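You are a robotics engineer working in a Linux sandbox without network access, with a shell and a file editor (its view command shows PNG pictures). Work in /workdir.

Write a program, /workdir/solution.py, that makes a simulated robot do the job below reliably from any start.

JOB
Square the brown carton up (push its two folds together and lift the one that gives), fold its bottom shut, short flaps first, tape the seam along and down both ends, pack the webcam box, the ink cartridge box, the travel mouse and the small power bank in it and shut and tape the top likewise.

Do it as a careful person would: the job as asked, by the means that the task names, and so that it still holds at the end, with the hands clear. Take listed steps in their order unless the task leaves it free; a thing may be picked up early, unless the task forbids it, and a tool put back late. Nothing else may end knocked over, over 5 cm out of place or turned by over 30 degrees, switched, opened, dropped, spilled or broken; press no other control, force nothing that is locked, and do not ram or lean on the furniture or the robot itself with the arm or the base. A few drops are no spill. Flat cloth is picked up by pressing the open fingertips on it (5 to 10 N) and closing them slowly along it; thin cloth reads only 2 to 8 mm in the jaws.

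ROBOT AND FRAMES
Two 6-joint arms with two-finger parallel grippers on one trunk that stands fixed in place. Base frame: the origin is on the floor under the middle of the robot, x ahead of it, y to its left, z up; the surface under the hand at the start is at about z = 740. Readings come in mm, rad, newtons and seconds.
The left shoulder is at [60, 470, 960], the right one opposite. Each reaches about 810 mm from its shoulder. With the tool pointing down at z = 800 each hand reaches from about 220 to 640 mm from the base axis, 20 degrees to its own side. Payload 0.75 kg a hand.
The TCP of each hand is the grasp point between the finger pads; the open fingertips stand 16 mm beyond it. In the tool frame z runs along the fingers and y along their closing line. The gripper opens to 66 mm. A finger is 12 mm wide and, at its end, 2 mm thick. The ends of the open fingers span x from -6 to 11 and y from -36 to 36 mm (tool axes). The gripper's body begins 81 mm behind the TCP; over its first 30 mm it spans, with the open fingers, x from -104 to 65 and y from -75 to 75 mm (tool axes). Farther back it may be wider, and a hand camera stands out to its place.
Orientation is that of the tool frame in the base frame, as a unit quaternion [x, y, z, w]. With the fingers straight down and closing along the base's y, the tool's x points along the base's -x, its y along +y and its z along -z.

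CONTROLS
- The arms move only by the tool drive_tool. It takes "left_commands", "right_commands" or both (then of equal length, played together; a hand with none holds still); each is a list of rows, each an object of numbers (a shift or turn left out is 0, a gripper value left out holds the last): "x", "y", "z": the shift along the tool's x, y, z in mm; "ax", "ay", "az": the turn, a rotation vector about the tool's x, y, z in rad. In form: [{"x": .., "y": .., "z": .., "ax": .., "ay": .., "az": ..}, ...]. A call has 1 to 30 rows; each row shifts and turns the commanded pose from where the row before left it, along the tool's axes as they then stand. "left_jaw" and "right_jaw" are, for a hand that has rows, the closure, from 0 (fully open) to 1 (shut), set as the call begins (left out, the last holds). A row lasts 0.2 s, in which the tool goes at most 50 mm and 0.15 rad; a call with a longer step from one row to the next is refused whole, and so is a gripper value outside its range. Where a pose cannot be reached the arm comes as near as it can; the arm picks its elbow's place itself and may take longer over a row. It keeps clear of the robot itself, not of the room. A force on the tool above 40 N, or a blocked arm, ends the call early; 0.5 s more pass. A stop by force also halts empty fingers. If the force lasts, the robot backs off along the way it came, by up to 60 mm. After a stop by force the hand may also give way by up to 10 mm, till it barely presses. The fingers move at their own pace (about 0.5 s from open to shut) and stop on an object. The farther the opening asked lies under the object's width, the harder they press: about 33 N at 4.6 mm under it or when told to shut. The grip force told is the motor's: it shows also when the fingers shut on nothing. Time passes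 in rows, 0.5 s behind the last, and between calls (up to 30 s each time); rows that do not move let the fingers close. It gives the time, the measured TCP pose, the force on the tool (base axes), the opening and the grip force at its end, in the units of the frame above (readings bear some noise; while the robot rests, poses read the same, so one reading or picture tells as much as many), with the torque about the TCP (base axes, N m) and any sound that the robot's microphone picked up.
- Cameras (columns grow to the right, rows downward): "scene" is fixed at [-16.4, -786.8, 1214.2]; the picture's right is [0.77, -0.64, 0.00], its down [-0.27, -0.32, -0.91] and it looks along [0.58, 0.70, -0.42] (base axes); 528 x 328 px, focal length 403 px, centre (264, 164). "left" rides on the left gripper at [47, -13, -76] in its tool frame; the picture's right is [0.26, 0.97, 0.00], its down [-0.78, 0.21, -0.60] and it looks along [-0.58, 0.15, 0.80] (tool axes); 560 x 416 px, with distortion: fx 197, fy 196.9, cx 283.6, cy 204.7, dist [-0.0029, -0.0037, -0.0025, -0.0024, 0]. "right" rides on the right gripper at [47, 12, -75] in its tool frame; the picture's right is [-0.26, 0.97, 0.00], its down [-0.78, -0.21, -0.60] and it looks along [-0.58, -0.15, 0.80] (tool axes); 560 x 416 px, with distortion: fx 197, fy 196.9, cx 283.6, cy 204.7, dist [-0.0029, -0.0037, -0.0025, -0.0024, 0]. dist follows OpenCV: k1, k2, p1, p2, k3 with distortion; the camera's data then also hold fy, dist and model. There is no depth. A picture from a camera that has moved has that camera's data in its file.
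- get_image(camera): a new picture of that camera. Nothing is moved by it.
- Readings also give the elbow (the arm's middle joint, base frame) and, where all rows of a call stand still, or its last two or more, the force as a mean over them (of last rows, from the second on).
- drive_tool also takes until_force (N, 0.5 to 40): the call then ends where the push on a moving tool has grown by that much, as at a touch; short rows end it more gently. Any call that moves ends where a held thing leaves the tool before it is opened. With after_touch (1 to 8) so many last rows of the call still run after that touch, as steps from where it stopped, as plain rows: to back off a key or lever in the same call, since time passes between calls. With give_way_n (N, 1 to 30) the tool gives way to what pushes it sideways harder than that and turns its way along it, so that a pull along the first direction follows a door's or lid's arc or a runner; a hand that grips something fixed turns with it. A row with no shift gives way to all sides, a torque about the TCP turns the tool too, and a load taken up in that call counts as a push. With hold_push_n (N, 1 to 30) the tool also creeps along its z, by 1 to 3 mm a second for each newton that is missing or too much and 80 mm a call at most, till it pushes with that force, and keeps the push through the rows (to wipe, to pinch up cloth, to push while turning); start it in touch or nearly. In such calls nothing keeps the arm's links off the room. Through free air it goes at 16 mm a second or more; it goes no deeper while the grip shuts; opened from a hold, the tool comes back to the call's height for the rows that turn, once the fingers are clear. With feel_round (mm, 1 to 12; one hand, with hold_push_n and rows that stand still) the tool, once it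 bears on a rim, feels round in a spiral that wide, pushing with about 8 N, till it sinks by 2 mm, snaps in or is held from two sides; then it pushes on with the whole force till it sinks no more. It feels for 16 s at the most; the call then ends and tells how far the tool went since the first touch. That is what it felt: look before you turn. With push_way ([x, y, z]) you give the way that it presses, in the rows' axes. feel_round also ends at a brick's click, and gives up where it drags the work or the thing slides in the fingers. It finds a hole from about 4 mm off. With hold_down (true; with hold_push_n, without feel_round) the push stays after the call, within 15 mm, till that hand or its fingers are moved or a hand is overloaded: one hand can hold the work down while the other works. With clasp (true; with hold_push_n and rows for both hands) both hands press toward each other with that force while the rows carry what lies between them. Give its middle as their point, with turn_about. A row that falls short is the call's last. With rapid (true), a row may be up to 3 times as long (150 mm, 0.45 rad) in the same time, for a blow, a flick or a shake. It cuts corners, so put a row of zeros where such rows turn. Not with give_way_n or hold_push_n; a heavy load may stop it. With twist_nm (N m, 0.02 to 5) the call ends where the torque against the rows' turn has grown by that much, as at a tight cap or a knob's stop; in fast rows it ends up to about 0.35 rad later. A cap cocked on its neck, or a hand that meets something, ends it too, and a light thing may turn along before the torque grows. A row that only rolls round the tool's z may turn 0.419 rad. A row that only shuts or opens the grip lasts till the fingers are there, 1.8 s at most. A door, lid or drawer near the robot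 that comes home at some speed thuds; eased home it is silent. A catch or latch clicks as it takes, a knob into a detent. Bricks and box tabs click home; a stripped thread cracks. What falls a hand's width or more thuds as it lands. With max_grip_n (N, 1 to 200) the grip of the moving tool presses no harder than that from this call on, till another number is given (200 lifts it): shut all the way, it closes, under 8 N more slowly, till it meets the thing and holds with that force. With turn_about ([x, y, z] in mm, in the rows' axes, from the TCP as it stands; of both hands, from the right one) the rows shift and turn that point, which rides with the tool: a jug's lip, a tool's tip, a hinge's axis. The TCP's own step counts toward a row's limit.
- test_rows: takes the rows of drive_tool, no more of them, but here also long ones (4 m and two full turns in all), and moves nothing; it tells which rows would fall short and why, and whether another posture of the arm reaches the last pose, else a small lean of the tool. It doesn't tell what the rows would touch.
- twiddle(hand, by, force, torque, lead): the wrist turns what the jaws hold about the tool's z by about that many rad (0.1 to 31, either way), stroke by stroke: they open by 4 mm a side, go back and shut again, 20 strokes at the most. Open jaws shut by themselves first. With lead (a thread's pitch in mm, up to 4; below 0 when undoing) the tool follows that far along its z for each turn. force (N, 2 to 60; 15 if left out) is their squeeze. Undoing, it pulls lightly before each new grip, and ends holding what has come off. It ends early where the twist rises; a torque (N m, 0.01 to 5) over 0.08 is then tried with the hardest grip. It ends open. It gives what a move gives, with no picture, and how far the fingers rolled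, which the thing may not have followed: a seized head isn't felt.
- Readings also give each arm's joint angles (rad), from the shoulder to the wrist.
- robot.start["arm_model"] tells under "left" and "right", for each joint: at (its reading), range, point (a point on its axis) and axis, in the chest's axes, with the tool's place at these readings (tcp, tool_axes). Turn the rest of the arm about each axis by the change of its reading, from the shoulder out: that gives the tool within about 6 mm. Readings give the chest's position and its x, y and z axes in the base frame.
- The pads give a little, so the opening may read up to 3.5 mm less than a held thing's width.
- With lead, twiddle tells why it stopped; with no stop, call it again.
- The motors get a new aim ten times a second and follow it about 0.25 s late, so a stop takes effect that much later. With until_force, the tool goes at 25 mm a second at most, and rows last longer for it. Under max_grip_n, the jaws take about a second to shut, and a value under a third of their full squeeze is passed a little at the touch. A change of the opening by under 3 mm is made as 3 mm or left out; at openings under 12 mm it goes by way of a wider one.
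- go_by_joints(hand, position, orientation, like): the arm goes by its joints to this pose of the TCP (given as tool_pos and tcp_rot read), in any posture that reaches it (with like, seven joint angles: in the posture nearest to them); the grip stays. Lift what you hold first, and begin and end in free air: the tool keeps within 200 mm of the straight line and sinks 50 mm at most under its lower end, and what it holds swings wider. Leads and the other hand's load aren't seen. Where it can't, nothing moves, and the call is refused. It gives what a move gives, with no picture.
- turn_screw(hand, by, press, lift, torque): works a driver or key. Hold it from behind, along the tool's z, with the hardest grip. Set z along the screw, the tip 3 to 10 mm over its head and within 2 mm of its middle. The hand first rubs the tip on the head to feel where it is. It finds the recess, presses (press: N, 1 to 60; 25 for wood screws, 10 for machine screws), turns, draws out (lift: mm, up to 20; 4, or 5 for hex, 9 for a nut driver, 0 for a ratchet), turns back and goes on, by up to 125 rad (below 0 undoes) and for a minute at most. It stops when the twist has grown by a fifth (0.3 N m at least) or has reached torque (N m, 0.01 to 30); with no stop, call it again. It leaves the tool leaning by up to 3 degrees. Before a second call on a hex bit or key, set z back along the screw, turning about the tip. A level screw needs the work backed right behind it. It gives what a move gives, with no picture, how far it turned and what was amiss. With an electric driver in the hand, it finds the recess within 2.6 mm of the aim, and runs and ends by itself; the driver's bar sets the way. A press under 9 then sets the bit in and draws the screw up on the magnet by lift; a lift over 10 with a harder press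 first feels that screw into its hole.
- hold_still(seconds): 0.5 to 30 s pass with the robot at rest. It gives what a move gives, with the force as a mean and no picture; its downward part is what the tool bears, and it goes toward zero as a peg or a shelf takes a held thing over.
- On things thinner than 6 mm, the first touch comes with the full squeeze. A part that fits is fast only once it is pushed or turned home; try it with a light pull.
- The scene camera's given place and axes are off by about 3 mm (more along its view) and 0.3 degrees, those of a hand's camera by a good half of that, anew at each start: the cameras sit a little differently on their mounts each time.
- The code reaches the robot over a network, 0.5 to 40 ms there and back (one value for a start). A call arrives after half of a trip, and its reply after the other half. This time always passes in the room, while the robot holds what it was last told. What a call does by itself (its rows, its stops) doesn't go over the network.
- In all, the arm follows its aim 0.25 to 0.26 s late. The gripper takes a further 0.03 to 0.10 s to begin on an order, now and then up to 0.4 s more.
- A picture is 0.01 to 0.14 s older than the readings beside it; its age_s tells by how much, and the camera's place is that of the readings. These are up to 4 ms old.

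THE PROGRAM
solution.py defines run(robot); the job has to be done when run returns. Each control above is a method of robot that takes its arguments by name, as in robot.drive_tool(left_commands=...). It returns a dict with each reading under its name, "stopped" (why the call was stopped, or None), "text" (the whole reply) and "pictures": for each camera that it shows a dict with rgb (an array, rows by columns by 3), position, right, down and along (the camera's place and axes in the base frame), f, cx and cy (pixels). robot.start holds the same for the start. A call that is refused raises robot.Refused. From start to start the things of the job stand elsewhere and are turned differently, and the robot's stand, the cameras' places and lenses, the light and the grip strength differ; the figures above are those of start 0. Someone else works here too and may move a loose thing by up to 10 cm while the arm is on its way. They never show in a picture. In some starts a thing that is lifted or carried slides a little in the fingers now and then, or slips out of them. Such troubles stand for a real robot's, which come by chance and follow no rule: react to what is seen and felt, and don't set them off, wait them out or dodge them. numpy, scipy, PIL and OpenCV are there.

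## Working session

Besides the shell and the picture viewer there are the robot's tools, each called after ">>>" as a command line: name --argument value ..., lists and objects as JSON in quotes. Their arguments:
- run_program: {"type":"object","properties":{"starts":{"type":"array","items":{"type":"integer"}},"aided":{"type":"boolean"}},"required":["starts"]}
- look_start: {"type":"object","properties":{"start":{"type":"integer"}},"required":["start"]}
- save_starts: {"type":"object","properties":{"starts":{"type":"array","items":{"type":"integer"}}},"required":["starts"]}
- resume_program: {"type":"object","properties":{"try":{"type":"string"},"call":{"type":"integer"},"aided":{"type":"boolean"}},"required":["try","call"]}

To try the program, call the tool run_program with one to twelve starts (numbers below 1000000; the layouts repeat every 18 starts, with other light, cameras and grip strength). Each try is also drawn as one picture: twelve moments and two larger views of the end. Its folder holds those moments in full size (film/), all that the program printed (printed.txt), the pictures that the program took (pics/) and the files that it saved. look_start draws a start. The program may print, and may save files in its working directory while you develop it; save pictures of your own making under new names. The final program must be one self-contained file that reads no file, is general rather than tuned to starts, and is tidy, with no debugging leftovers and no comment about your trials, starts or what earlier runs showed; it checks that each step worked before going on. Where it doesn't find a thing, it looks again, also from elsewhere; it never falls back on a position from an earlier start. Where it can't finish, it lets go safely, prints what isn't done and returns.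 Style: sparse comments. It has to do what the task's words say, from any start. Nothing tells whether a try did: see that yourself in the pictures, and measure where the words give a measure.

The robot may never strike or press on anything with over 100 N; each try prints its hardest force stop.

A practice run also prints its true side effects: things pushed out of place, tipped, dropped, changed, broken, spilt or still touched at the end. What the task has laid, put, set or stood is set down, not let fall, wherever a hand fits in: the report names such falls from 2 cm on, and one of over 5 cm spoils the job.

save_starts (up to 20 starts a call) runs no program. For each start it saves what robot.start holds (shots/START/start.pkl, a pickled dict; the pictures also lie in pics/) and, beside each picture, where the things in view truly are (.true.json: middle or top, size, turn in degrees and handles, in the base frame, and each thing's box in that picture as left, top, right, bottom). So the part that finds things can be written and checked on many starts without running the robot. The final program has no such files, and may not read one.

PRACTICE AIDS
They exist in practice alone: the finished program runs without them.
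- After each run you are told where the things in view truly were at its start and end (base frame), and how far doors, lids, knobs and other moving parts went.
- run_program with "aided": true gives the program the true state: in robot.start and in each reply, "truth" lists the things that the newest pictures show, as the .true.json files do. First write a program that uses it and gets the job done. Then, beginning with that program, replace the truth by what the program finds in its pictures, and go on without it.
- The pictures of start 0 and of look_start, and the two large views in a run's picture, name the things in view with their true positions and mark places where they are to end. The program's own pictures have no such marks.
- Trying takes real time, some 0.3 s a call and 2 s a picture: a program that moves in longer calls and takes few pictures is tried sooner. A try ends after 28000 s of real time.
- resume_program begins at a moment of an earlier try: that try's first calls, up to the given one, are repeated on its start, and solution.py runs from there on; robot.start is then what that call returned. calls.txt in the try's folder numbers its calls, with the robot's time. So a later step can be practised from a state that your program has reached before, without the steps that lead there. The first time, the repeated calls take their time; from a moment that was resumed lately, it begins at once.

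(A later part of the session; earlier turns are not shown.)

```bash
cd /workdir; ls -R runs/002_start4 | head -60; cut -c1-330 runs/002_start4/printed.txt | head -80; cat runs/002_start4/calls.txt | cut -c1-200
```

```text
runs/002_start4:
calls.txt
film
film.png
pics
printed.txt
solution.py

runs/002_start4/film:
00_0s.png
01_0s.png
02_6s.png
03_6s.png
04_6s.png
05_12s.png
06_12s.png
07_13s.png
08_13s.png
09_13s.png
10_13s.png
11_13s.png

runs/002_start4/pics:
000_left.json
000_left.png
000_right.json
000_right.png
000_scene.json
000_scene.png
002_right.json
002_right.png
004_right.json
004_right.png
006_right.json
006_right.png
009_right.json
009_right.png
011_right.json
011_right.png
013_right.json
013_right.png
018_right.json
018_right.png
020_right.json
020_right.png
021_scene.json
021_scene.png
dict_keys(['stopped', 'text', 'clock', 'left_tool_pos', 'left_tcp_rot', 'left_force', 'left_moment', 'left_opening', 'left_finger_force', 'left_joint angles', 'left_elbow', 'right_tool_pos', 'right_tcp_rot', 'right_force', 'right_moment', 'right_opening', 'right_finger_force', 'right_joint angles', 'right_elbow', 'chest position
right t 2.4 cmd [ 400. -520.  950.] err [-1.9  2.6  0.8] [ 0.6  0.2 -0.3] F [-4.2, 0.4, 1.0] op 66.1 None
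clock: 2.4
left_tool_pos: [342.4, 87.7, 1020.0]
left_tcp_rot: [0.001, 1.0, 0.009, -0.007]
left_force: [3.9, -4.7, 3.1]
left_moment: [0.09, 0.1, -0.04]
left_opening: 66.1
left_finger_force: 0.1
left_joint angles: [0.934, 0.435, 0.0, 1.094, 0.0, 1.635, 0.932]
left_elbow: [167.0, 325.0, 1207.0]
right_tool_pos: [398.1, -517.4, 950.8]
right_tcp_rot: [0.003, 1.0, 0.005, -0.002]
right_force: [-4.2, 0.4, 1.0]
right_moment: [-0.03, 0.12, -0.08]
right_opening: 66.1
right_finger_force: 0.0
right_joint angles: [-0.145, 0.012, 0.0, 1.93, 0.01, 1.206, -0.143]
right_elbow: [122.8, -479.1, 1258.9]
right joints allow a turn about the tool's z of: [3.142, -2.793]
chest position: [0.0, 0.0, 960.1]
chest axes: [[1.0, 0.0, 0.0], [0.0, 1.0, 0.0], [0.0, 0.0, 1.0]]
dict_keys(['stopped', 'text', 'clock', 'left_tool_pos', 'left_tcp_rot', 'left_force', 'left_moment', 'left_opening', 'left_finger_force', 'left_joint angles', 'left_elbow', 'right_tool_pos', 'right_tcp_rot', 'right_force', 'right_moment', 'right_opening', 'right_finger_force', 'right_joint angles', 'right_elbow', "right joints a
[{'name': 'brown carton', 'centre': [410.0, -169.0, 742.0], 'size': [220.0, 101.0, 4.0], 'yaw': -103.0, 'tilt': 0, 'foot_top_z': [740.0, 743.0]}, {'name': 'webcam box', 'centre': [596.0, 144.0, 765.0], 'size': [85.0, 52.0, 50.0], 'yaw': 161.0, 'tilt': 0, 'foot_top_z': [740.0, 790.0]}, {'name': 'brown carton inside', 'top': [367.
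taken
dict_keys(['stopped', 'text', 'taken', 'truth', 'pictures'])
right t 3.7 cmd [ 480. -520.  860.] err [-4.2  0.8 -0.7] [ 1.2  0.1 -0.4] F [-12.0, -0.1, 0.5] op 66.1 None
right t 4.9 cmd [ 580. -520.  830.] err [-0.4 -0.3 18.9] [ 0.7 -1.9 -0.4] F [-33.6, 2.3, 10.8] op 66.1 None
right t 5.5 cmd [ 380. -540.  830.] err [200.2  20.5  26.2] [ 0.8 -2.5 -0.4] F [-5.5, 0.7, -2.1] op 66.1 stopped in row 1 (right hand): the force on the tool passed its limit at 40 N (the readings are from after the stop); the commanded pose is now the measured one
right t 6.3 cmd [ 560. -450.  810.] err [ 25.9 -69.7  63.8] [16.1 15.2 88. ] F [-11.6, -0.3, 4.2] op 66.1 None
right t 7.0 cmd [ 480. -450.  810.] err [105.1 -77.9  64.3] [16.2 15.3 87.4] F [-10.0, 0.7, 4.0] op 66.1 None
right t 7.8 cmd [ 560. -450.  900.] err [ 25.  -77.6 -27.3] [16.3 15.4 87.4] F [-0.1, -0.2, 1.4] op 66.1 None
right t 8.5 cmd [ 560. -600.  900.] err [ 24.6  72.9 -27.8] [ 0.8 20.5 -1.5] F [-3.4, 0.5, 2.4] op 66.1 None
right t 11.7 cmd [ 560. -630.  830.] err [ -3.   80.9 -36.2] [ 0.9 21.6 -1.1] F [19.8, -1.6, -3.1] op 66.1 None
right t 12.9 cmd [ 470. -630.  830.] err [ 4.  81.  -2.5] [ 0.9 21.3 -1.1] F [12.6, -1.1, -4.5] op 66.1 None
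[{'name': 'brown carton', 'centre': [410.0, -169.0, 742.0], 'size': [220.0, 101.0, 4.0], 'yaw': -103.0, 'tilt': 0, 'foot_top_z': [740.0, 743.0]}, {'name': 'webcam box', 'centre': [596.0, 144.0, 765.0], 'size': [85.0, 52.0, 50.0], 'yaw': 161.0, 'tilt': 0, 'foot_top_z': [740.0, 790.0]}, {'name': 'brown carton inside', 'top': [367.
1 2.4 s drive_tool
2 2.4 s get_image
3 3.7 s drive_tool
4 3.7 s get_image
5 4.9 s drive_tool
6 4.9 s get_image
7 5.5 s drive_tool
8 5.5 s get_image
9 6.3 s drive_tool
10 6.3 s get_image
11 7.0 s drive_tool
12 7.0 s get_image
13 7.8 s drive_tool
14 8.5 s drive_tool
15 11.7 s drive_tool
16 11.7 s get_image
17 12.9 s drive_tool
18 12.9 s get_image
19 12.9 s get_image
```

View /workdir/runs/002_start4/film.png

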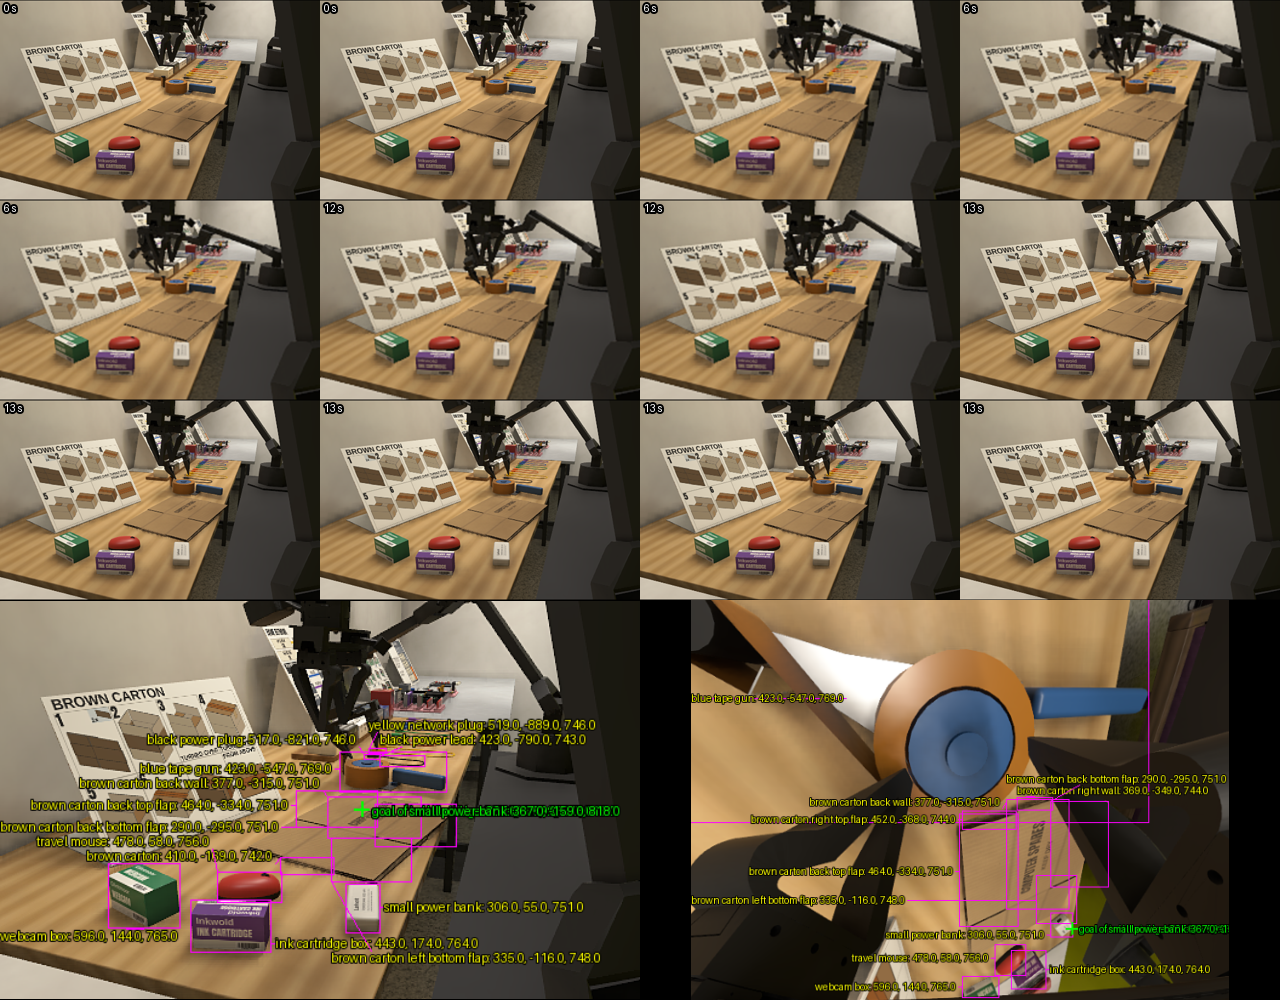

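```bash
cd /workdir; cat > dev/mont.py <<'EOF'
import sys,cv2,numpy as np,glob,os
def mont(files,out,cols=3,scale=1.0):
    ims=[]
    for f in files:
        im=cv2.imread(f)
        if scale!=1: im=cv2.resize(im,None,fx=scale,fy=scale,interpolation=cv2.INTER_AREA if scale<1 else cv2.INTER_CUBIC)
        cv2.putText(im,os.path.basename(f)[:-4],(4,14),0,0.5,(0,255,255),1); ims.append(im)
    h=max(i.shape[0] for i in ims); w=max(i.shape[1] for i in ims)
    rows=(len(ims)+cols-1)//cols; M=np.zeros((h*rows,w*min(cols,len(ims)),3),np.uint8)
    for k,i in enumerate(ims): M[k//cols*h:k//cols*h+i.shape[0],k%cols*w:k%cols*w+i.shape[1]]=i
    cv2.imwrite(out,M)
if __name__=='__main__':
    mont(sys.argv[3:],'/workdir/v/a.png',int(sys.argv[1]),float(sys.argv[2]))
EOF
cd runs/002_start4/pics; python3 /workdir/dev/mont.py 3 1 002_right.png 004_right.png 006_right.png 013_right.png 018_right.png 020_right.png
```

```text
(no output)
```

View /workdir/v/a.png

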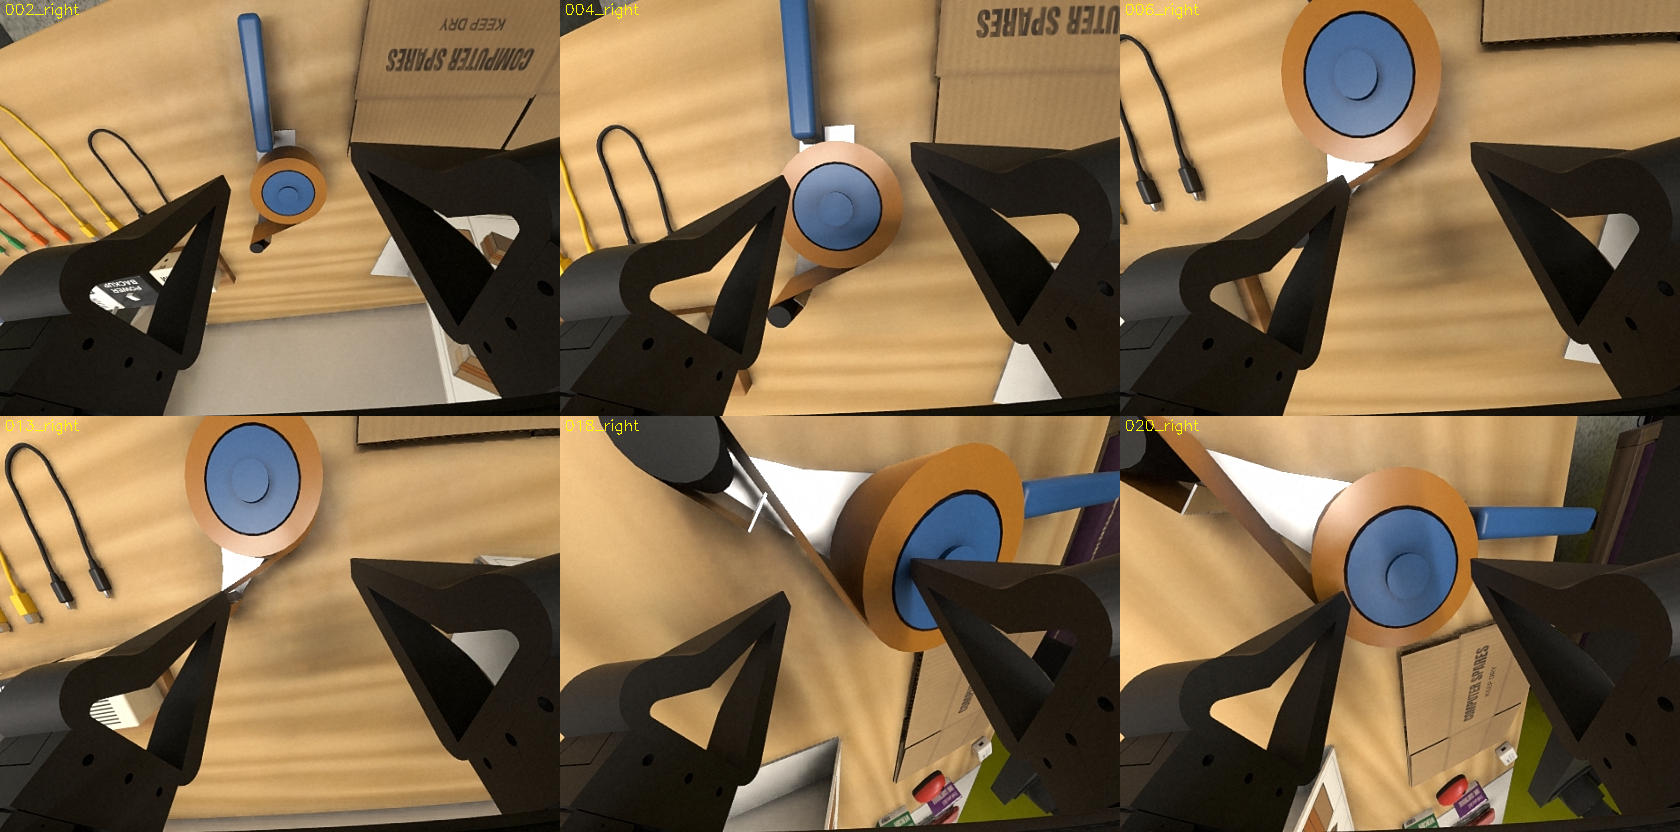

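```bash
cd /workdir && cat > dev/lib0.py <<'EOF'
import numpy as np, cv2, time, json, pickle
from scipy.spatial.transform import Rotation as Rot
np.set_printoptions(precision=1, suppress=True, linewidth=200)
A=lambda *v: np.array(v,float)
EX,EY,EZ=np.eye(3)
def unit(v):
    v=np.asarray(v,float); return v/np.linalg.norm(v)
def rv(v): return Rot.from_rotvec(np.asarray(v,float)).as_matrix()
def logr(R): return Rot.from_matrix(R).as_rotvec()
def Rz(d): return rv([0,0,np.radians(d)])
def Ry(d): return rv([0,np.radians(d),0])
def Rx(d): return rv([np.radians(d),0,0])
DOWN=np.diag([-1.,1,-1])
def frame(z,y):
    z=unit(z); y=np.asarray(y,float); y=unit(y-z*(y@z)); return np.c_[np.cross(y,z),y,z]
def tool(az,tilt,roll=0):
    "fingers lean by tilt from straight down toward azimuth az"
    return Rz(az)@Ry(-tilt)@DOWN@Rz(roll)
SH={'left':A(60,470,960),'right':A(60,-470,960)}
LO=np.degrees([-3.05,-1.815,0.035,-3.05,-1.83,-3.05]);HI=np.degrees([3.05,1.22,3.106,3.05,2.199,3.05])
def ik(h,p,R,flip=False):
    w=p-200*R[:,2]-SH[h]; az=np.degrees(np.arctan2(w[1],w[0])); r=np.hypot(w[0],w[1]); d=np.hypot(r,w[2])
    c=(d*d-305.9**2-300**2)/(2*305.9*300)
    if c>1: return None
    e=np.arccos(c); u=np.arctan2(r,w[2])-np.arctan2(300*np.sin(e),305.9+300*c)
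    M=(Rz(az)@Ry(np.degrees(u+e))).T@R
    q5=np.arccos(np.clip(M[2,2],-1,1)); q4=np.arctan2(M[1,2],M[0,2]); q6=np.arctan2(M[2,1],-M[2,0])
    if flip: q5=-q5; q4-=np.pi*np.sign(q4); q6-=np.pi*np.sign(q6)
    s=-1 if h=='left' else 1
    return np.degrees([s*np.radians(az),u-0.196,e+0.196,s*q4,q5,s*q6])
class Bot:
    def __init__(s,robot):
        s.r=robot; s.last=robot.start; s.T={}; s.note(robot.start); s.quiet=False
        s.cmd={h:s.pose(h) for h in('left','right')}
    def note(s,r):
        for t in r.get('truth') or []: s.T[t['name'].replace('brown carton ','')]=t
    def pose(s,h):
        return np.array(s.last[h+'_tool_pos'],float),Rot.from_quat(s.last[h+'_tcp_rot']).as_matrix()
    def q(s,h): return np.degrees(np.array(s.last[h+'_joint angles'])[[0,1,3,4,5,6]])
    def report(s,hs):
        for h in hs:
            p,R=s.pose(h); c=s.cmd[h]
            print(h[0],'t',s.last['clock'],'cmd',c[0],'err',p-c[0],np.degrees(logr(R@c[1].T)),'F',s.last[h+'_force'],'op',s.last[h+'_opening'],'q',s.q(h).round().astype(int))
        extra=[l for l in s.last['text'].split('\n') if not l.startswith(('left_','right_','clock','chest','left joints','right joints'))]
        if extra: print('   !!',extra)
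    def path(s,left=None,right=None,step=35,turn=0.13,rest=0,**kw):
        T={h:[s.cmd[h]]+[(np.array(p,float),R) for p,R in t] for h,t in(('left',left),('right',right)) if t is not None}
        rows={h:[] for h in T}
        for k in range(1,len(next(iter(T.values())))):
            n=1
            for h,t in T.items():
                n=max(n,int(np.ceil(np.linalg.norm(t[k][0]-t[k-1][0])/step)),int(np.ceil(np.linalg.norm(logr(t[k-1][1].T@t[k][1]))/turn)))
            for h,t in T.items():
                (p0,R0),(p,R)=t[k-1],t[k]; w=logr(R0.T@R)
                for i in range(n):
                    d=(R0@rv(w*i/n)).T@(p-p0)/n
                    rows[h].append(dict(zip(('x','y','z','ax','ay','az'),map(float,[*d,*(w/n)]))))
        for h in T: rows[h]+=[{'x':0}]*rest
        n=len(rows[h])
        for i in range(0,n,30):
            s.last=s.r.drive_tool(**{h+'_commands':rows[h][i:i+30] for h in T},**kw); s.note(s.last)
            if s.last['stopped']: break
        for h in T: s.cmd[h]=T[h][-1]
        if not s.quiet or s.last['stopped']: s.report(T)
        if s.last['stopped']:
            for h in T: s.cmd[h]=s.pose(h)
        return s.last
    def move(s,left=None,right=None,**kw):
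        return s.path(left and [left],right and [right],**kw)
    def jaw(s,h,v,n=3,**kw):
        s.last=s.r.drive_tool(**{h+'_commands':[{'x':0}]*n,h+'_jaw':v},**kw); s.note(s.last); s.report([h]); print('   grip',s.last[h+'_finger_force'])
    def joints(s,h,p,R,like=None):
        kw={} if like is None else {'like':[float(v) for v in np.insert(np.radians(like),2,0)]}
        s.last=s.r.go_by_joints(hand=h,position=[float(v) for v in p],orientation=[float(v) for v in Rot.from_matrix(R).as_quat()],**kw); s.note(s.last)
        s.cmd[h]=(np.array(p,float),R); s.report([h])
    def pic(s,c):
        r=s.r.get_image(camera=c); s.note(r); return r['pictures'][c]
    def angles(s,tag=''):
        print('  ',tag,{k:v['now'] for k,v in s.T.items() if 'now' in v},{k:v for k,v in s.T.get('brown carton',{}).items() if k in('centre','yaw','tilt')})
EOF
cat > dev/e1.py <<'EOF'
def run(robot):
    b=Bot(robot)
    sc=robot.start['pictures']['scene']; print(sc['position'],sc['along'])
    p=A(420,-480,960)
    az=np.degrees(np.arctan2(*(p-sc['position'])[[1,0]]))
    print(az)
    b.move(right=(p,tool(az,0)));b.pic('scene');b.pic('right')
    b.move(right=(p,tool(az-90,0)));b.pic('scene');b.pic('right')
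    b.jaw('right',1);b.pic('scene');b.pic('right')
    b.move(right=(p,tool(az,0)));b.pic('scene')
    b.move(right=(p,tool(0,0)),right_jaw=0);b.pic('right')
    g=b.T['blue tape gun'];print(g)
    h=np.array(g['handles'][0]); c=np.array(g['centre'])
    d=c-h; yaw=g['yaw']; print(np.degrees(np.arctan2(d[1],d[0])),yaw)
    b.move(right=(h+A(60,0,130),tool(yaw,0)));b.pic('right')
    b.move(right=(h+A(120,0,100),tool(yaw,-25)));b.pic('right')
    b.move(right=(h+Rz(yaw)@A(215,0,70),tool(yaw,0)));b.pic('right')
    b.move(right=(h+Rz(yaw)@A(245,0,60),tool(yaw,0)));b.pic('right')
    b.move(right=(h+Rz(yaw)@A(235,30,60),tool(yaw-80,0)));b.pic('right')
    b.move(right=(h+Rz(yaw)@A(235,20,60),tool(yaw,0)))
    b.move(right=(h+Rz(yaw)@A(235,0,60),tool(yaw+80,0)));b.pic('right')
EOF
cat dev/lib0.py dev/e1.py > solution.py
```

```text
(no output)
```

>>> run_program --starts '[8]' --aided true

```text
start 8: the program ran to its end; ended at 22 s after 26 calls; force stops 1, the hardest at 40 N; side effects: none; picture: runs/003_start8/film.png
truly, at the start (base frame, mm): brown carton middle [434.0, -68.0, 742.0], turned -61.0 degrees; webcam box middle [614.0, 366.0, 765.0], turned -97.0 degrees; brown carton inside top [395.0, -90.0, 818.0], turned -61.0 degrees; ink cartridge box middle [332.0, 173.0, 764.0], turned 7.0 degrees; travel mouse middle [474.0, 183.0, 756.0], turned -59.0 degrees; small power bank middle [583.0, 162.0, 751.0], turned -104.0 degrees; brown carton left bottom flap middle [343.0, -79.0, 748.0], turned to 0.0 degrees (shut 90.0, open 0.0); brown carton front bottom flap middle [356.0, -112.0, 742.0], turned to 0.0 degrees (shut 90.0, open 0.0); brown carton left wall middle [417.0, -38.0, 748.0], turned to 2.0 degrees (shut 90.0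, open 0.0); brown carton back bottom flap middle [429.0, -243.0, 751.0], turned to 0.0 degrees (shut 90.0, open 0.0); brown carton left top flap middle [491.0, 4.0, 748.0], turned to 0.0 degrees (shut 90.0, open 0.0); brown carton front top flap middle [512.0, -25.0, 742.0], turned to 0.0 degrees (shut 90.0, open 0.0); brown carton back wall middle [507.0, -199.0, 751.0], turned to 178.0 degrees (shut 90.0, open 0.0); brown carton right bottom flap middle [450.0, -271.0, 744.0], turned to -0.0 degrees (shut 90.0, open 0.0); brown carton right wall middle [524.0, -230.0, 744.0], turned to 2.0 degrees (shut 90.0, open 0.0); brown carton back top flap middle [584.0, -156.0, 751.0], turned to 0.0 degrees (shut 90.0, open 0.0)
truly, at the end (base frame, mm): brown carton middle [434.0, -68.0, 742.0], turned -61.0 degrees; webcam box middle [614.0, 366.0, 765.0], turned -97.0 degrees; brown carton inside top [395.0, -90.0, 818.0], turned -61.0 degrees; ink cartridge box middle [332.0, 173.0, 764.0], turned 7.0 degrees; travel mouse middle [474.0, 183.0, 756.0], turned -59.0 degrees; small power bank middle [583.0, 162.0, 751.0], turned -104.0 degrees; blue tape gun middle [516.0, -468.0, 769.0], turned 14.0 degrees; brown carton right wall middle [524.0, -230.0, 744.0], turned to 2.0 degrees (shut 90.0, open 0.0); brown carton right top flap middle [598.0, -189.0, 744.0], turned to -0.0 degrees (shut 90.0, open 0.0); brown carton right bottom flap middle [450.0, -271.0, 744.0], turned to -0.0 degrees (shut 90.0, open 0.0); brown carton back wall middle [507.0, -199.0, 751.0], turned to 178.0 degrees (shut 90.0, open 0.0); brown carton back top flap middle [584.0, -156.0, 751.0], turned to 0.0 degrees (shut 90.0, open 0.0); brown carton left top flap middle [491.0, 4.0, 748.0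], turned to 0.0 degrees (shut 90.0, open 0.0); brown carton back bottom flap middle [429.0, -243.0, 751.0], turned to 0.0 degrees (shut 90.0, open 0.0); brown carton left wall middle [417.0, -38.0, 748.0], turned to 2.0 degrees (shut 90.0, open 0.0); brown carton front top flap middle [512.0, -25.0, 742.0], turned to 0.0 degrees (shut 90.0, open 0.0)
truly, parts that move: brown carton left bottom flap turns from 90 (shut) to 0 (open) degrees: 0 at the start, 0 to 0 on the way, 0 at the end; brown carton front bottom flap turns from 90 (shut) to 0 (open) degrees: 0 at the start, 0 to 0 on the way, 0 at the end; brown carton left wall turns from 90 (shut) to 0 (open) degrees: 2 at the start, 2 to 2 on the way, 2 at the end; brown carton back bottom flap turns from 90 (shut) to 0 (open) degrees: 0 at the start, 0 to 0 on the way, 0 at the end; brown carton left top flap turns from 90 (shut) to 0 (open) degrees: 0 at the start, 0 to 0 on the way, 0 at the end; brown carton front top flap turns from 90 (shut) to 0 (open) degrees: 0 at the start, 0 to 0 on the way, 0 at the end; brown carton back wall turns from 90 (shut) to 0 (open) degrees: 178 at the start, 178 to 178 on the way, 178 at the end; brown carton right bottom flap turns from 90 (shut) to 0 (open) degrees: -0 at the start, -0 to -0 on the way, -0 at the end
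[ 218.5 -846.7 1071.6] [ 0.3  0.9 -0.3]
61.211403458596735
r t 3.0 cmd [ 420. -480.  960.] err [-2.9  2.8 -2.4] [ 1.1  0.4 -0.1] F [-7.2, 1.5, -1.4] op 66.0 q [ -2   3 106   1  71 -63]
r t 6.2 cmd [ 420. -480.  960.] err [-2.1  2.6 -3.4] [1.3 0.4 0.7] F [-3.3, -0.5, -0.1] op 66.0 q [ -2   3 106   1  71  26]
r t 7.7 cmd [ 420. -480.  960.] err [-2.   2.3 -3.3] [1.3 0.4 0.3] F [-6.0, -0.1, -1.0] op 0.0 q [ -2   3 106   1  71  26]
   grip 25.1
r t 10.9 cmd [ 420. -480.  960.] err [-2.   2.4 -3.2] [ 1.4  0.4 -0.1] F [-3.6, 1.3, -1.5] op 0.0 q [ -2   3 106   1  71 -63]
r t 13.2 cmd [ 420. -480.  960.] err [-1.7  1.6 -3.1] [1.3 0.3 0.3] F [-0.4, -0.2, 0.9] op 66.0 q [ -2   3 106   1  71  -3]
{'name': 'blue tape gun', 'centre': [516.0, -468.0, 769.0], 'size': [307.0, 125.0, 58.0], 'yaw': 14.0, 'tilt': 0, 'foot_top_z': [740.0, 798.0], 'handles': [[429.0, -508.0, 769.0]]}
24.691558163478064 14.0
r t 14.3 cmd [ 489. -508.  899.] err [-6.1  4.1 -4.5] [ 1.4  0.9 -0.3] F [-9.6, 2.2, -0.4] op 66.0 q [ -5  20  96   1  66 -20]
r t 15.7 cmd [ 549. -508.  869.] err [-3.3  3.1 -5.5] [ 1.6  0.5 -0. ] F [-16.6, 0.8, 0.2] op 66.0 q [ -2  52  47  -5 105 -17]
r t 17.0 cmd [ 637.6 -456.   839. ] err [-1.   2.4 -1.4] [1.1 0.7 0.1] F [-9.3, -1.5, 1.1] op 66.0 q [  1  56  42   1  83 -13]
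r t 17.8 cmd [ 666.7 -448.7  829. ] err [-0.7  1.  32.8] [ 1.1 -2.6 -0.1] F [-30.7, -0.1, 12.9] op 66.0 q [  2  67  16   1  95 -12]
   !! ['right hand out of reach, approached as far as the arm can: row 1 (row 1: joint 2 at its end (1 is at the shoulder); short by 8.0 mm and 0.0 rad)']
r t 18.5 cmd [ 649.8 -422.   829. ] err [ 17.1 -24.7  54.7] [-1.8 -4.6 79.4] F [-15.7, -0.4, 3.6] op 66.0 q [  2  64  17   1  95 -12]
   !! ['stops so far: 1, the hardest at 40 N', 'stopped in row 2 (right hand): the force on the tool passed its limit at 40 N (the readings are from after the stop); the commanded pose is now the measured one']
r t 19.4 cmd [ 652.2 -431.7  829. ] err [ -2.7  -1.6 -19.2] [-0.1  1.7  0.8] F [25.9, 0.4, -3.6] op 66.0 q [  4  65  28   0  88 -11]
   !! ['stops so far: 1, the hardest at 40 N']
r t 22.2 cmd [ 657.  -451.1  829. ] err [-0.   1.2 -5.1] [-0.3  0.2  0.2] F [-4.4, 1.3, 0.1] op 66.0 q [  2  66  25   0  90 -92]
   !! ['stops so far: 1, the hardest at 40 N']
```

```bash
cd /workdir/runs/003_start8/pics; ls *.png | tr '\n' ' '; python3 - <<'EOF'
import cv2,glob,numpy as np
f=sorted(glob.glob('*_scene.png'))[1:]
ims=[cv2.resize((255*(cv2.imread(x)[0:260,290:528]/255.)**0.55).astype(np.uint8),None,fx=1.8,fy=1.8,interpolation=cv2.INTER_CUBIC) for x in f]
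cv2.imwrite('/workdir/v/b.png',np.hstack(ims))
EOF
python3 /workdir/dev/mont.py 3 1 $(ls *_right.png | tail -7 | grep -v xxx | head -7 | tail -6)
```

```text
000_left.png 000_right.png 000_scene.png 002_scene.png 003_right.png 005_scene.png 006_right.png 008_scene.png 009_right.png 011_scene.png 013_right.png 015_right.png 017_right.png 020_right.png 022_right.png 024_right.png 028_right.png 
```

View /workdir/v/a.png

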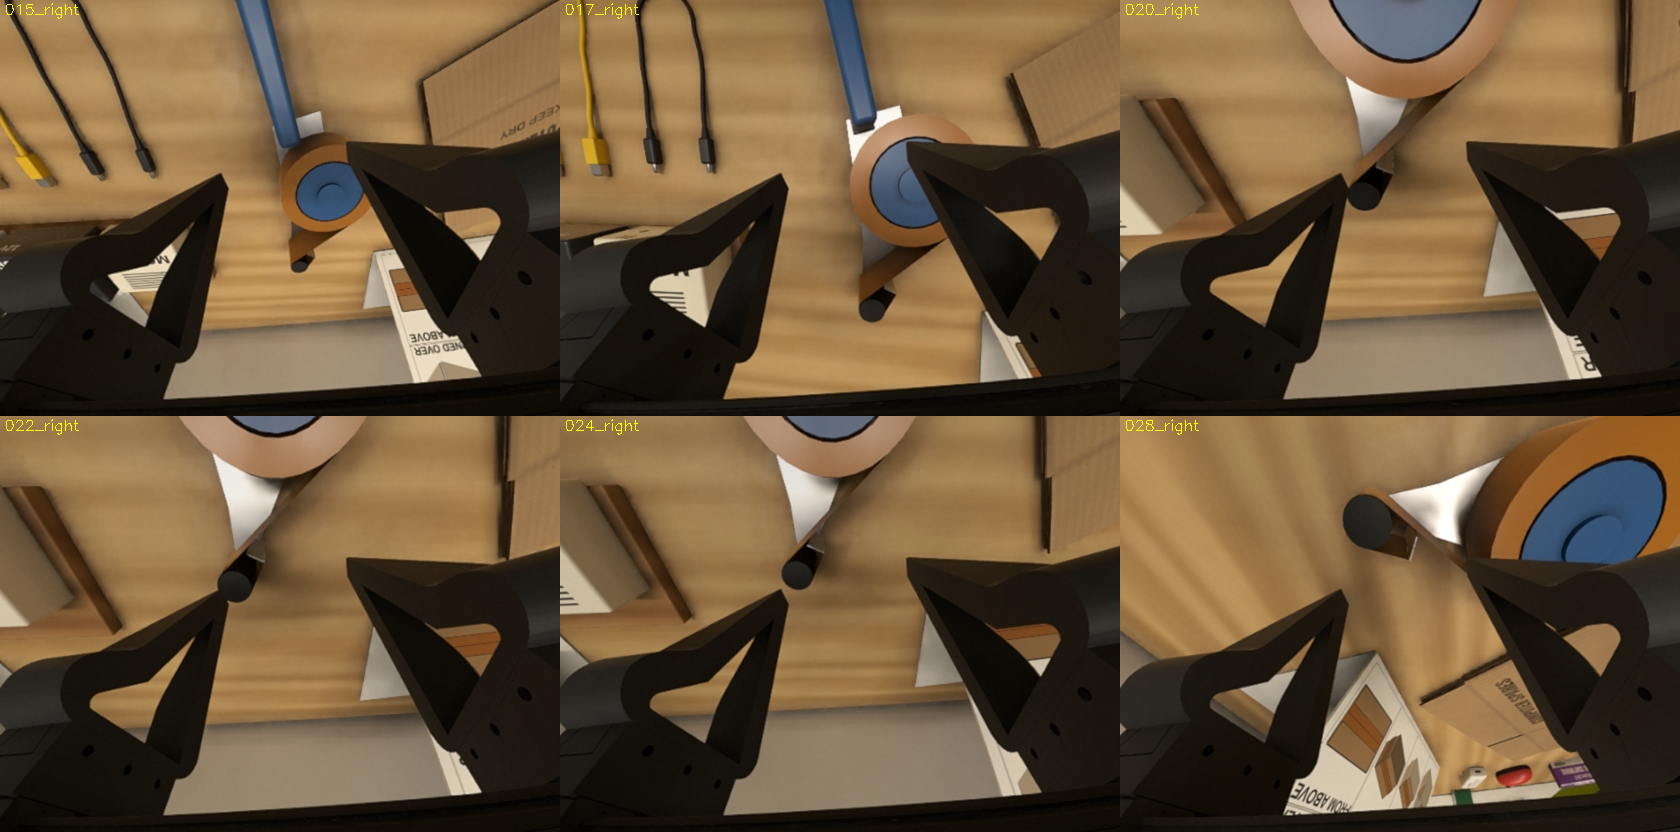

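View /workdir/v/b.png

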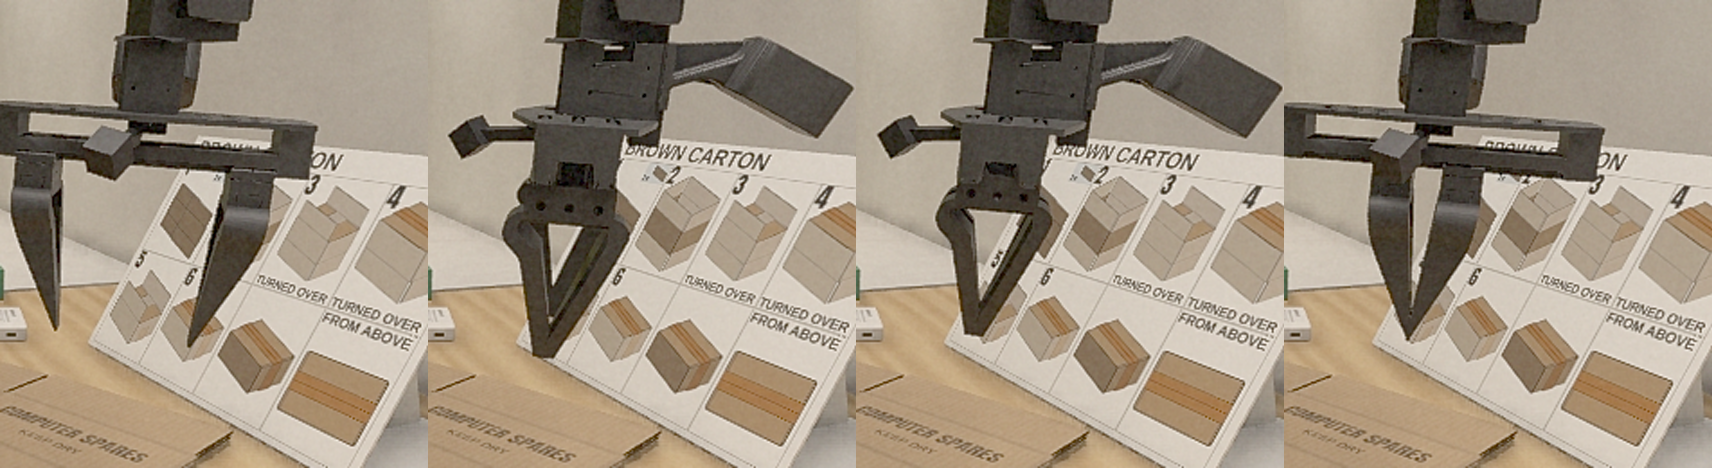

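```bash
cd /workdir; cat > dev/vis.py <<'EOF'
import numpy as np,cv2,json
def load(f):
    c=json.load(open(f[:-4]+'.json')); c={k:(np.array(v) if isinstance(v,list) else v) for k,v in c.items()}; c['rgb']=cv2.imread(f)[:,:,::-1].copy(); return c
def proj(c,P):
    d=np.asarray(P,float)-c['position']; z=d@c['along']; x=d@c['right']/z; y=d@c['down']/z
    if 'dist' in c:
        k1,k2,p1,p2,k3=c['dist']; r=x*x+y*y; k=1+k1*r+k2*r*r+k3*r**3
        x,y=x*k+2*p1*x*y+p2*(r+2*x*x),y*k+p1*(r+2*y*y)+2*p2*x*y
    return np.stack([c['cx']+c['f']*x,c['cy']+c.get('fy',c['f'])*y],-1)
def rect(c,o,u,v,ur,vr,s=2,grid=20,gamma=1):
    U,V=np.meshgrid(np.arange(ur[0],ur[1],1/s),np.arange(vr[0],vr[1],1/s))
    px=proj(c,o+U[...,None]*u+V[...,None]*v).astype(np.float32)
    im=cv2.remap(c['rgb'][:,:,::-1],px[...,0],px[...,1],cv2.INTER_CUBIC)
    im=(255*(im/255.)**gamma).astype(np.uint8)
    if grid:
        ov=im.copy()
        for a in range(-(-ur[0]//grid)*grid,ur[1],grid):
            x=int((a-ur[0])*s); cv2.line(ov,(x,0),(x,im.shape[0]),(0,255,255) if a else (0,0,255),1); cv2.putText(im,str(a),(x+1,10),0,0.35,(0,0,255),1);cv2.putText(ov,str(a),(x+1,10),0,0.35,(0,0,255),1)
        for a in range(-(-vr[0]//grid)*grid,vr[1],grid):
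            y=int((a-vr[0])*s); cv2.line(ov,(0,y),(im.shape[1],y),(0,255,255) if a else (0,0,255),1); cv2.putText(im,str(a),(1,y-1),0,0.35,(0,0,255),1);cv2.putText(ov,str(a),(1,y-1),0,0.35,(0,0,255),1)
        im=cv2.addWeighted(im,0.7,ov,0.3,0)
    return im
EOF
python3 - <<'EOF'
import sys;sys.path.insert(0,'dev')
from vis import *;from lib0 import *
d='runs/003_start8/pics/'
p=A(418,-477.6,956.7);az=61.2
R=rv(np.radians([1.3,.4,.3]))@tool(az-90,0)
a=rect(load(d+'008_scene.png'),p,R[:,0],R[:,2],(-150,100),(-170,40),3,gamma=.6)
R=rv(np.radians([1.3,.4,0]))@tool(az,0)
b=rect(load(d+'011_scene.png'),p,R[:,1],R[:,2],(-100,100),(-170,40),3,gamma=.6)
cv2.imwrite('v/a.png',np.hstack([a,b]))
g=A(429,-508,798);u=Rz(14)@EX;v=Rz(14)@-EY
ims=[rect(load(d+f),g,u,v,(130,280),(-110,40),3.5,grid=10) for f in('017_right.png','020_right.png','028_right.png')]
c=rect(load(d+'017_right.png'),g,u,v,(-80,370),(-110,40),3.5,grid=20)
cv2.imwrite('v/b.png',np.vstack([np.hstack(ims),c]))
EOF
```

```text
(no output)
```

View /workdir/v/a.png

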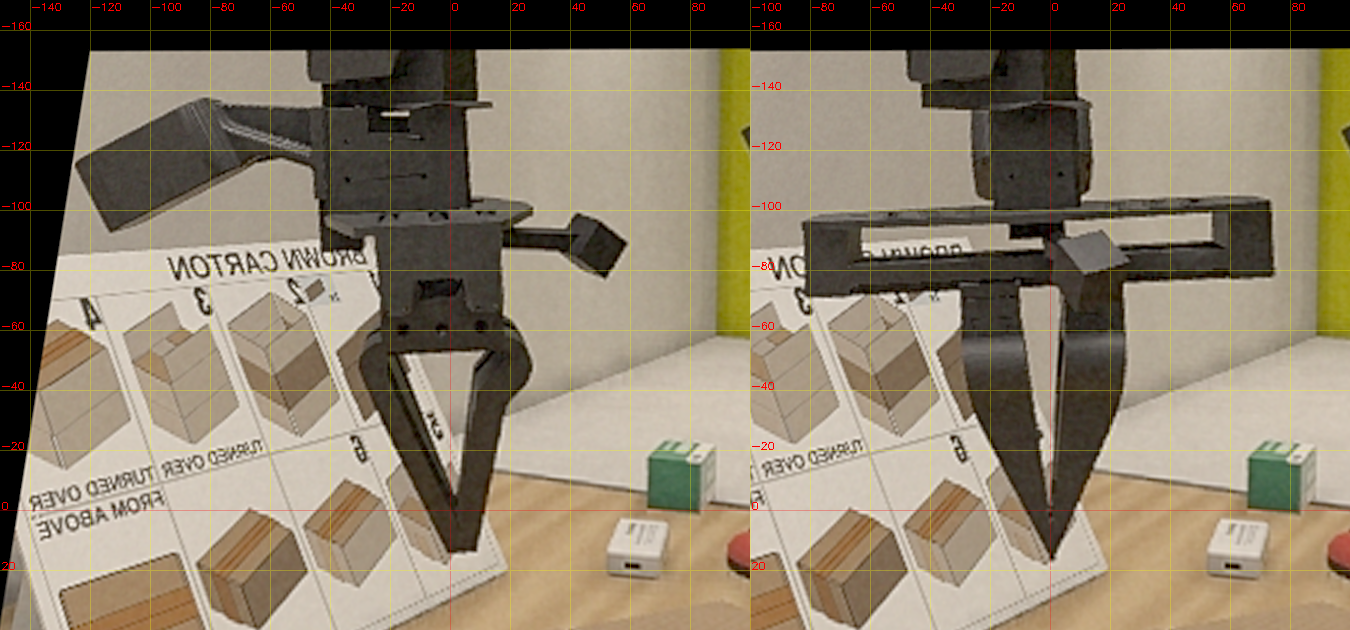

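View /workdir/v/b.png

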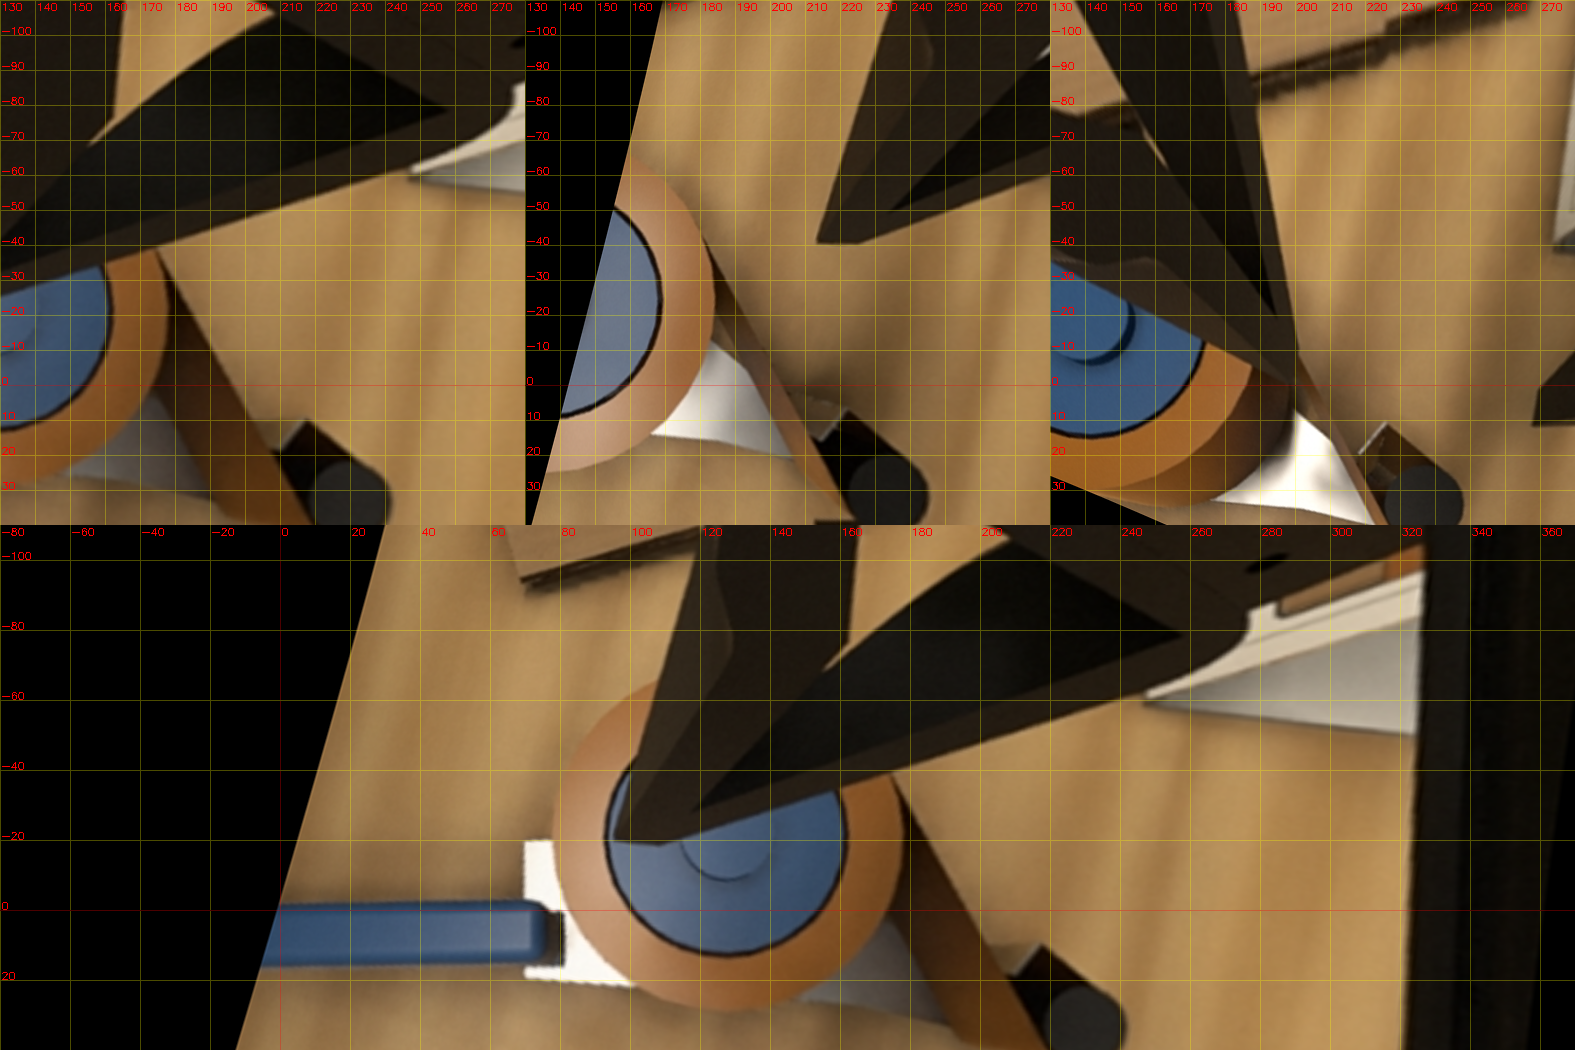

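```bash
cd /workdir; python3 - <<'EOF'
import cv2,numpy as np
def c(f,x,y,w=170,h=150,s=4.5):
    im=cv2.imread(f)[y:y+h,x:x+w]; return cv2.resize((255*(im/255.)**0.6).astype(np.uint8),None,fx=s,fy=s,interpolation=cv2.INTER_CUBIC)
a=c('runs/003_start8/pics/028_right.png',200,30);b=c('runs/002_start4/pics/018_right.png',60,0)
d=c('runs/003_start8/pics/024_right.png',170,50);e=c('shots/0/pics/000_scene.png',358,178)
cv2.imwrite('v/a.png',np.vstack([np.hstack([a,b]),np.hstack([d,e])]))
EOF
```

```text
(no output)
```

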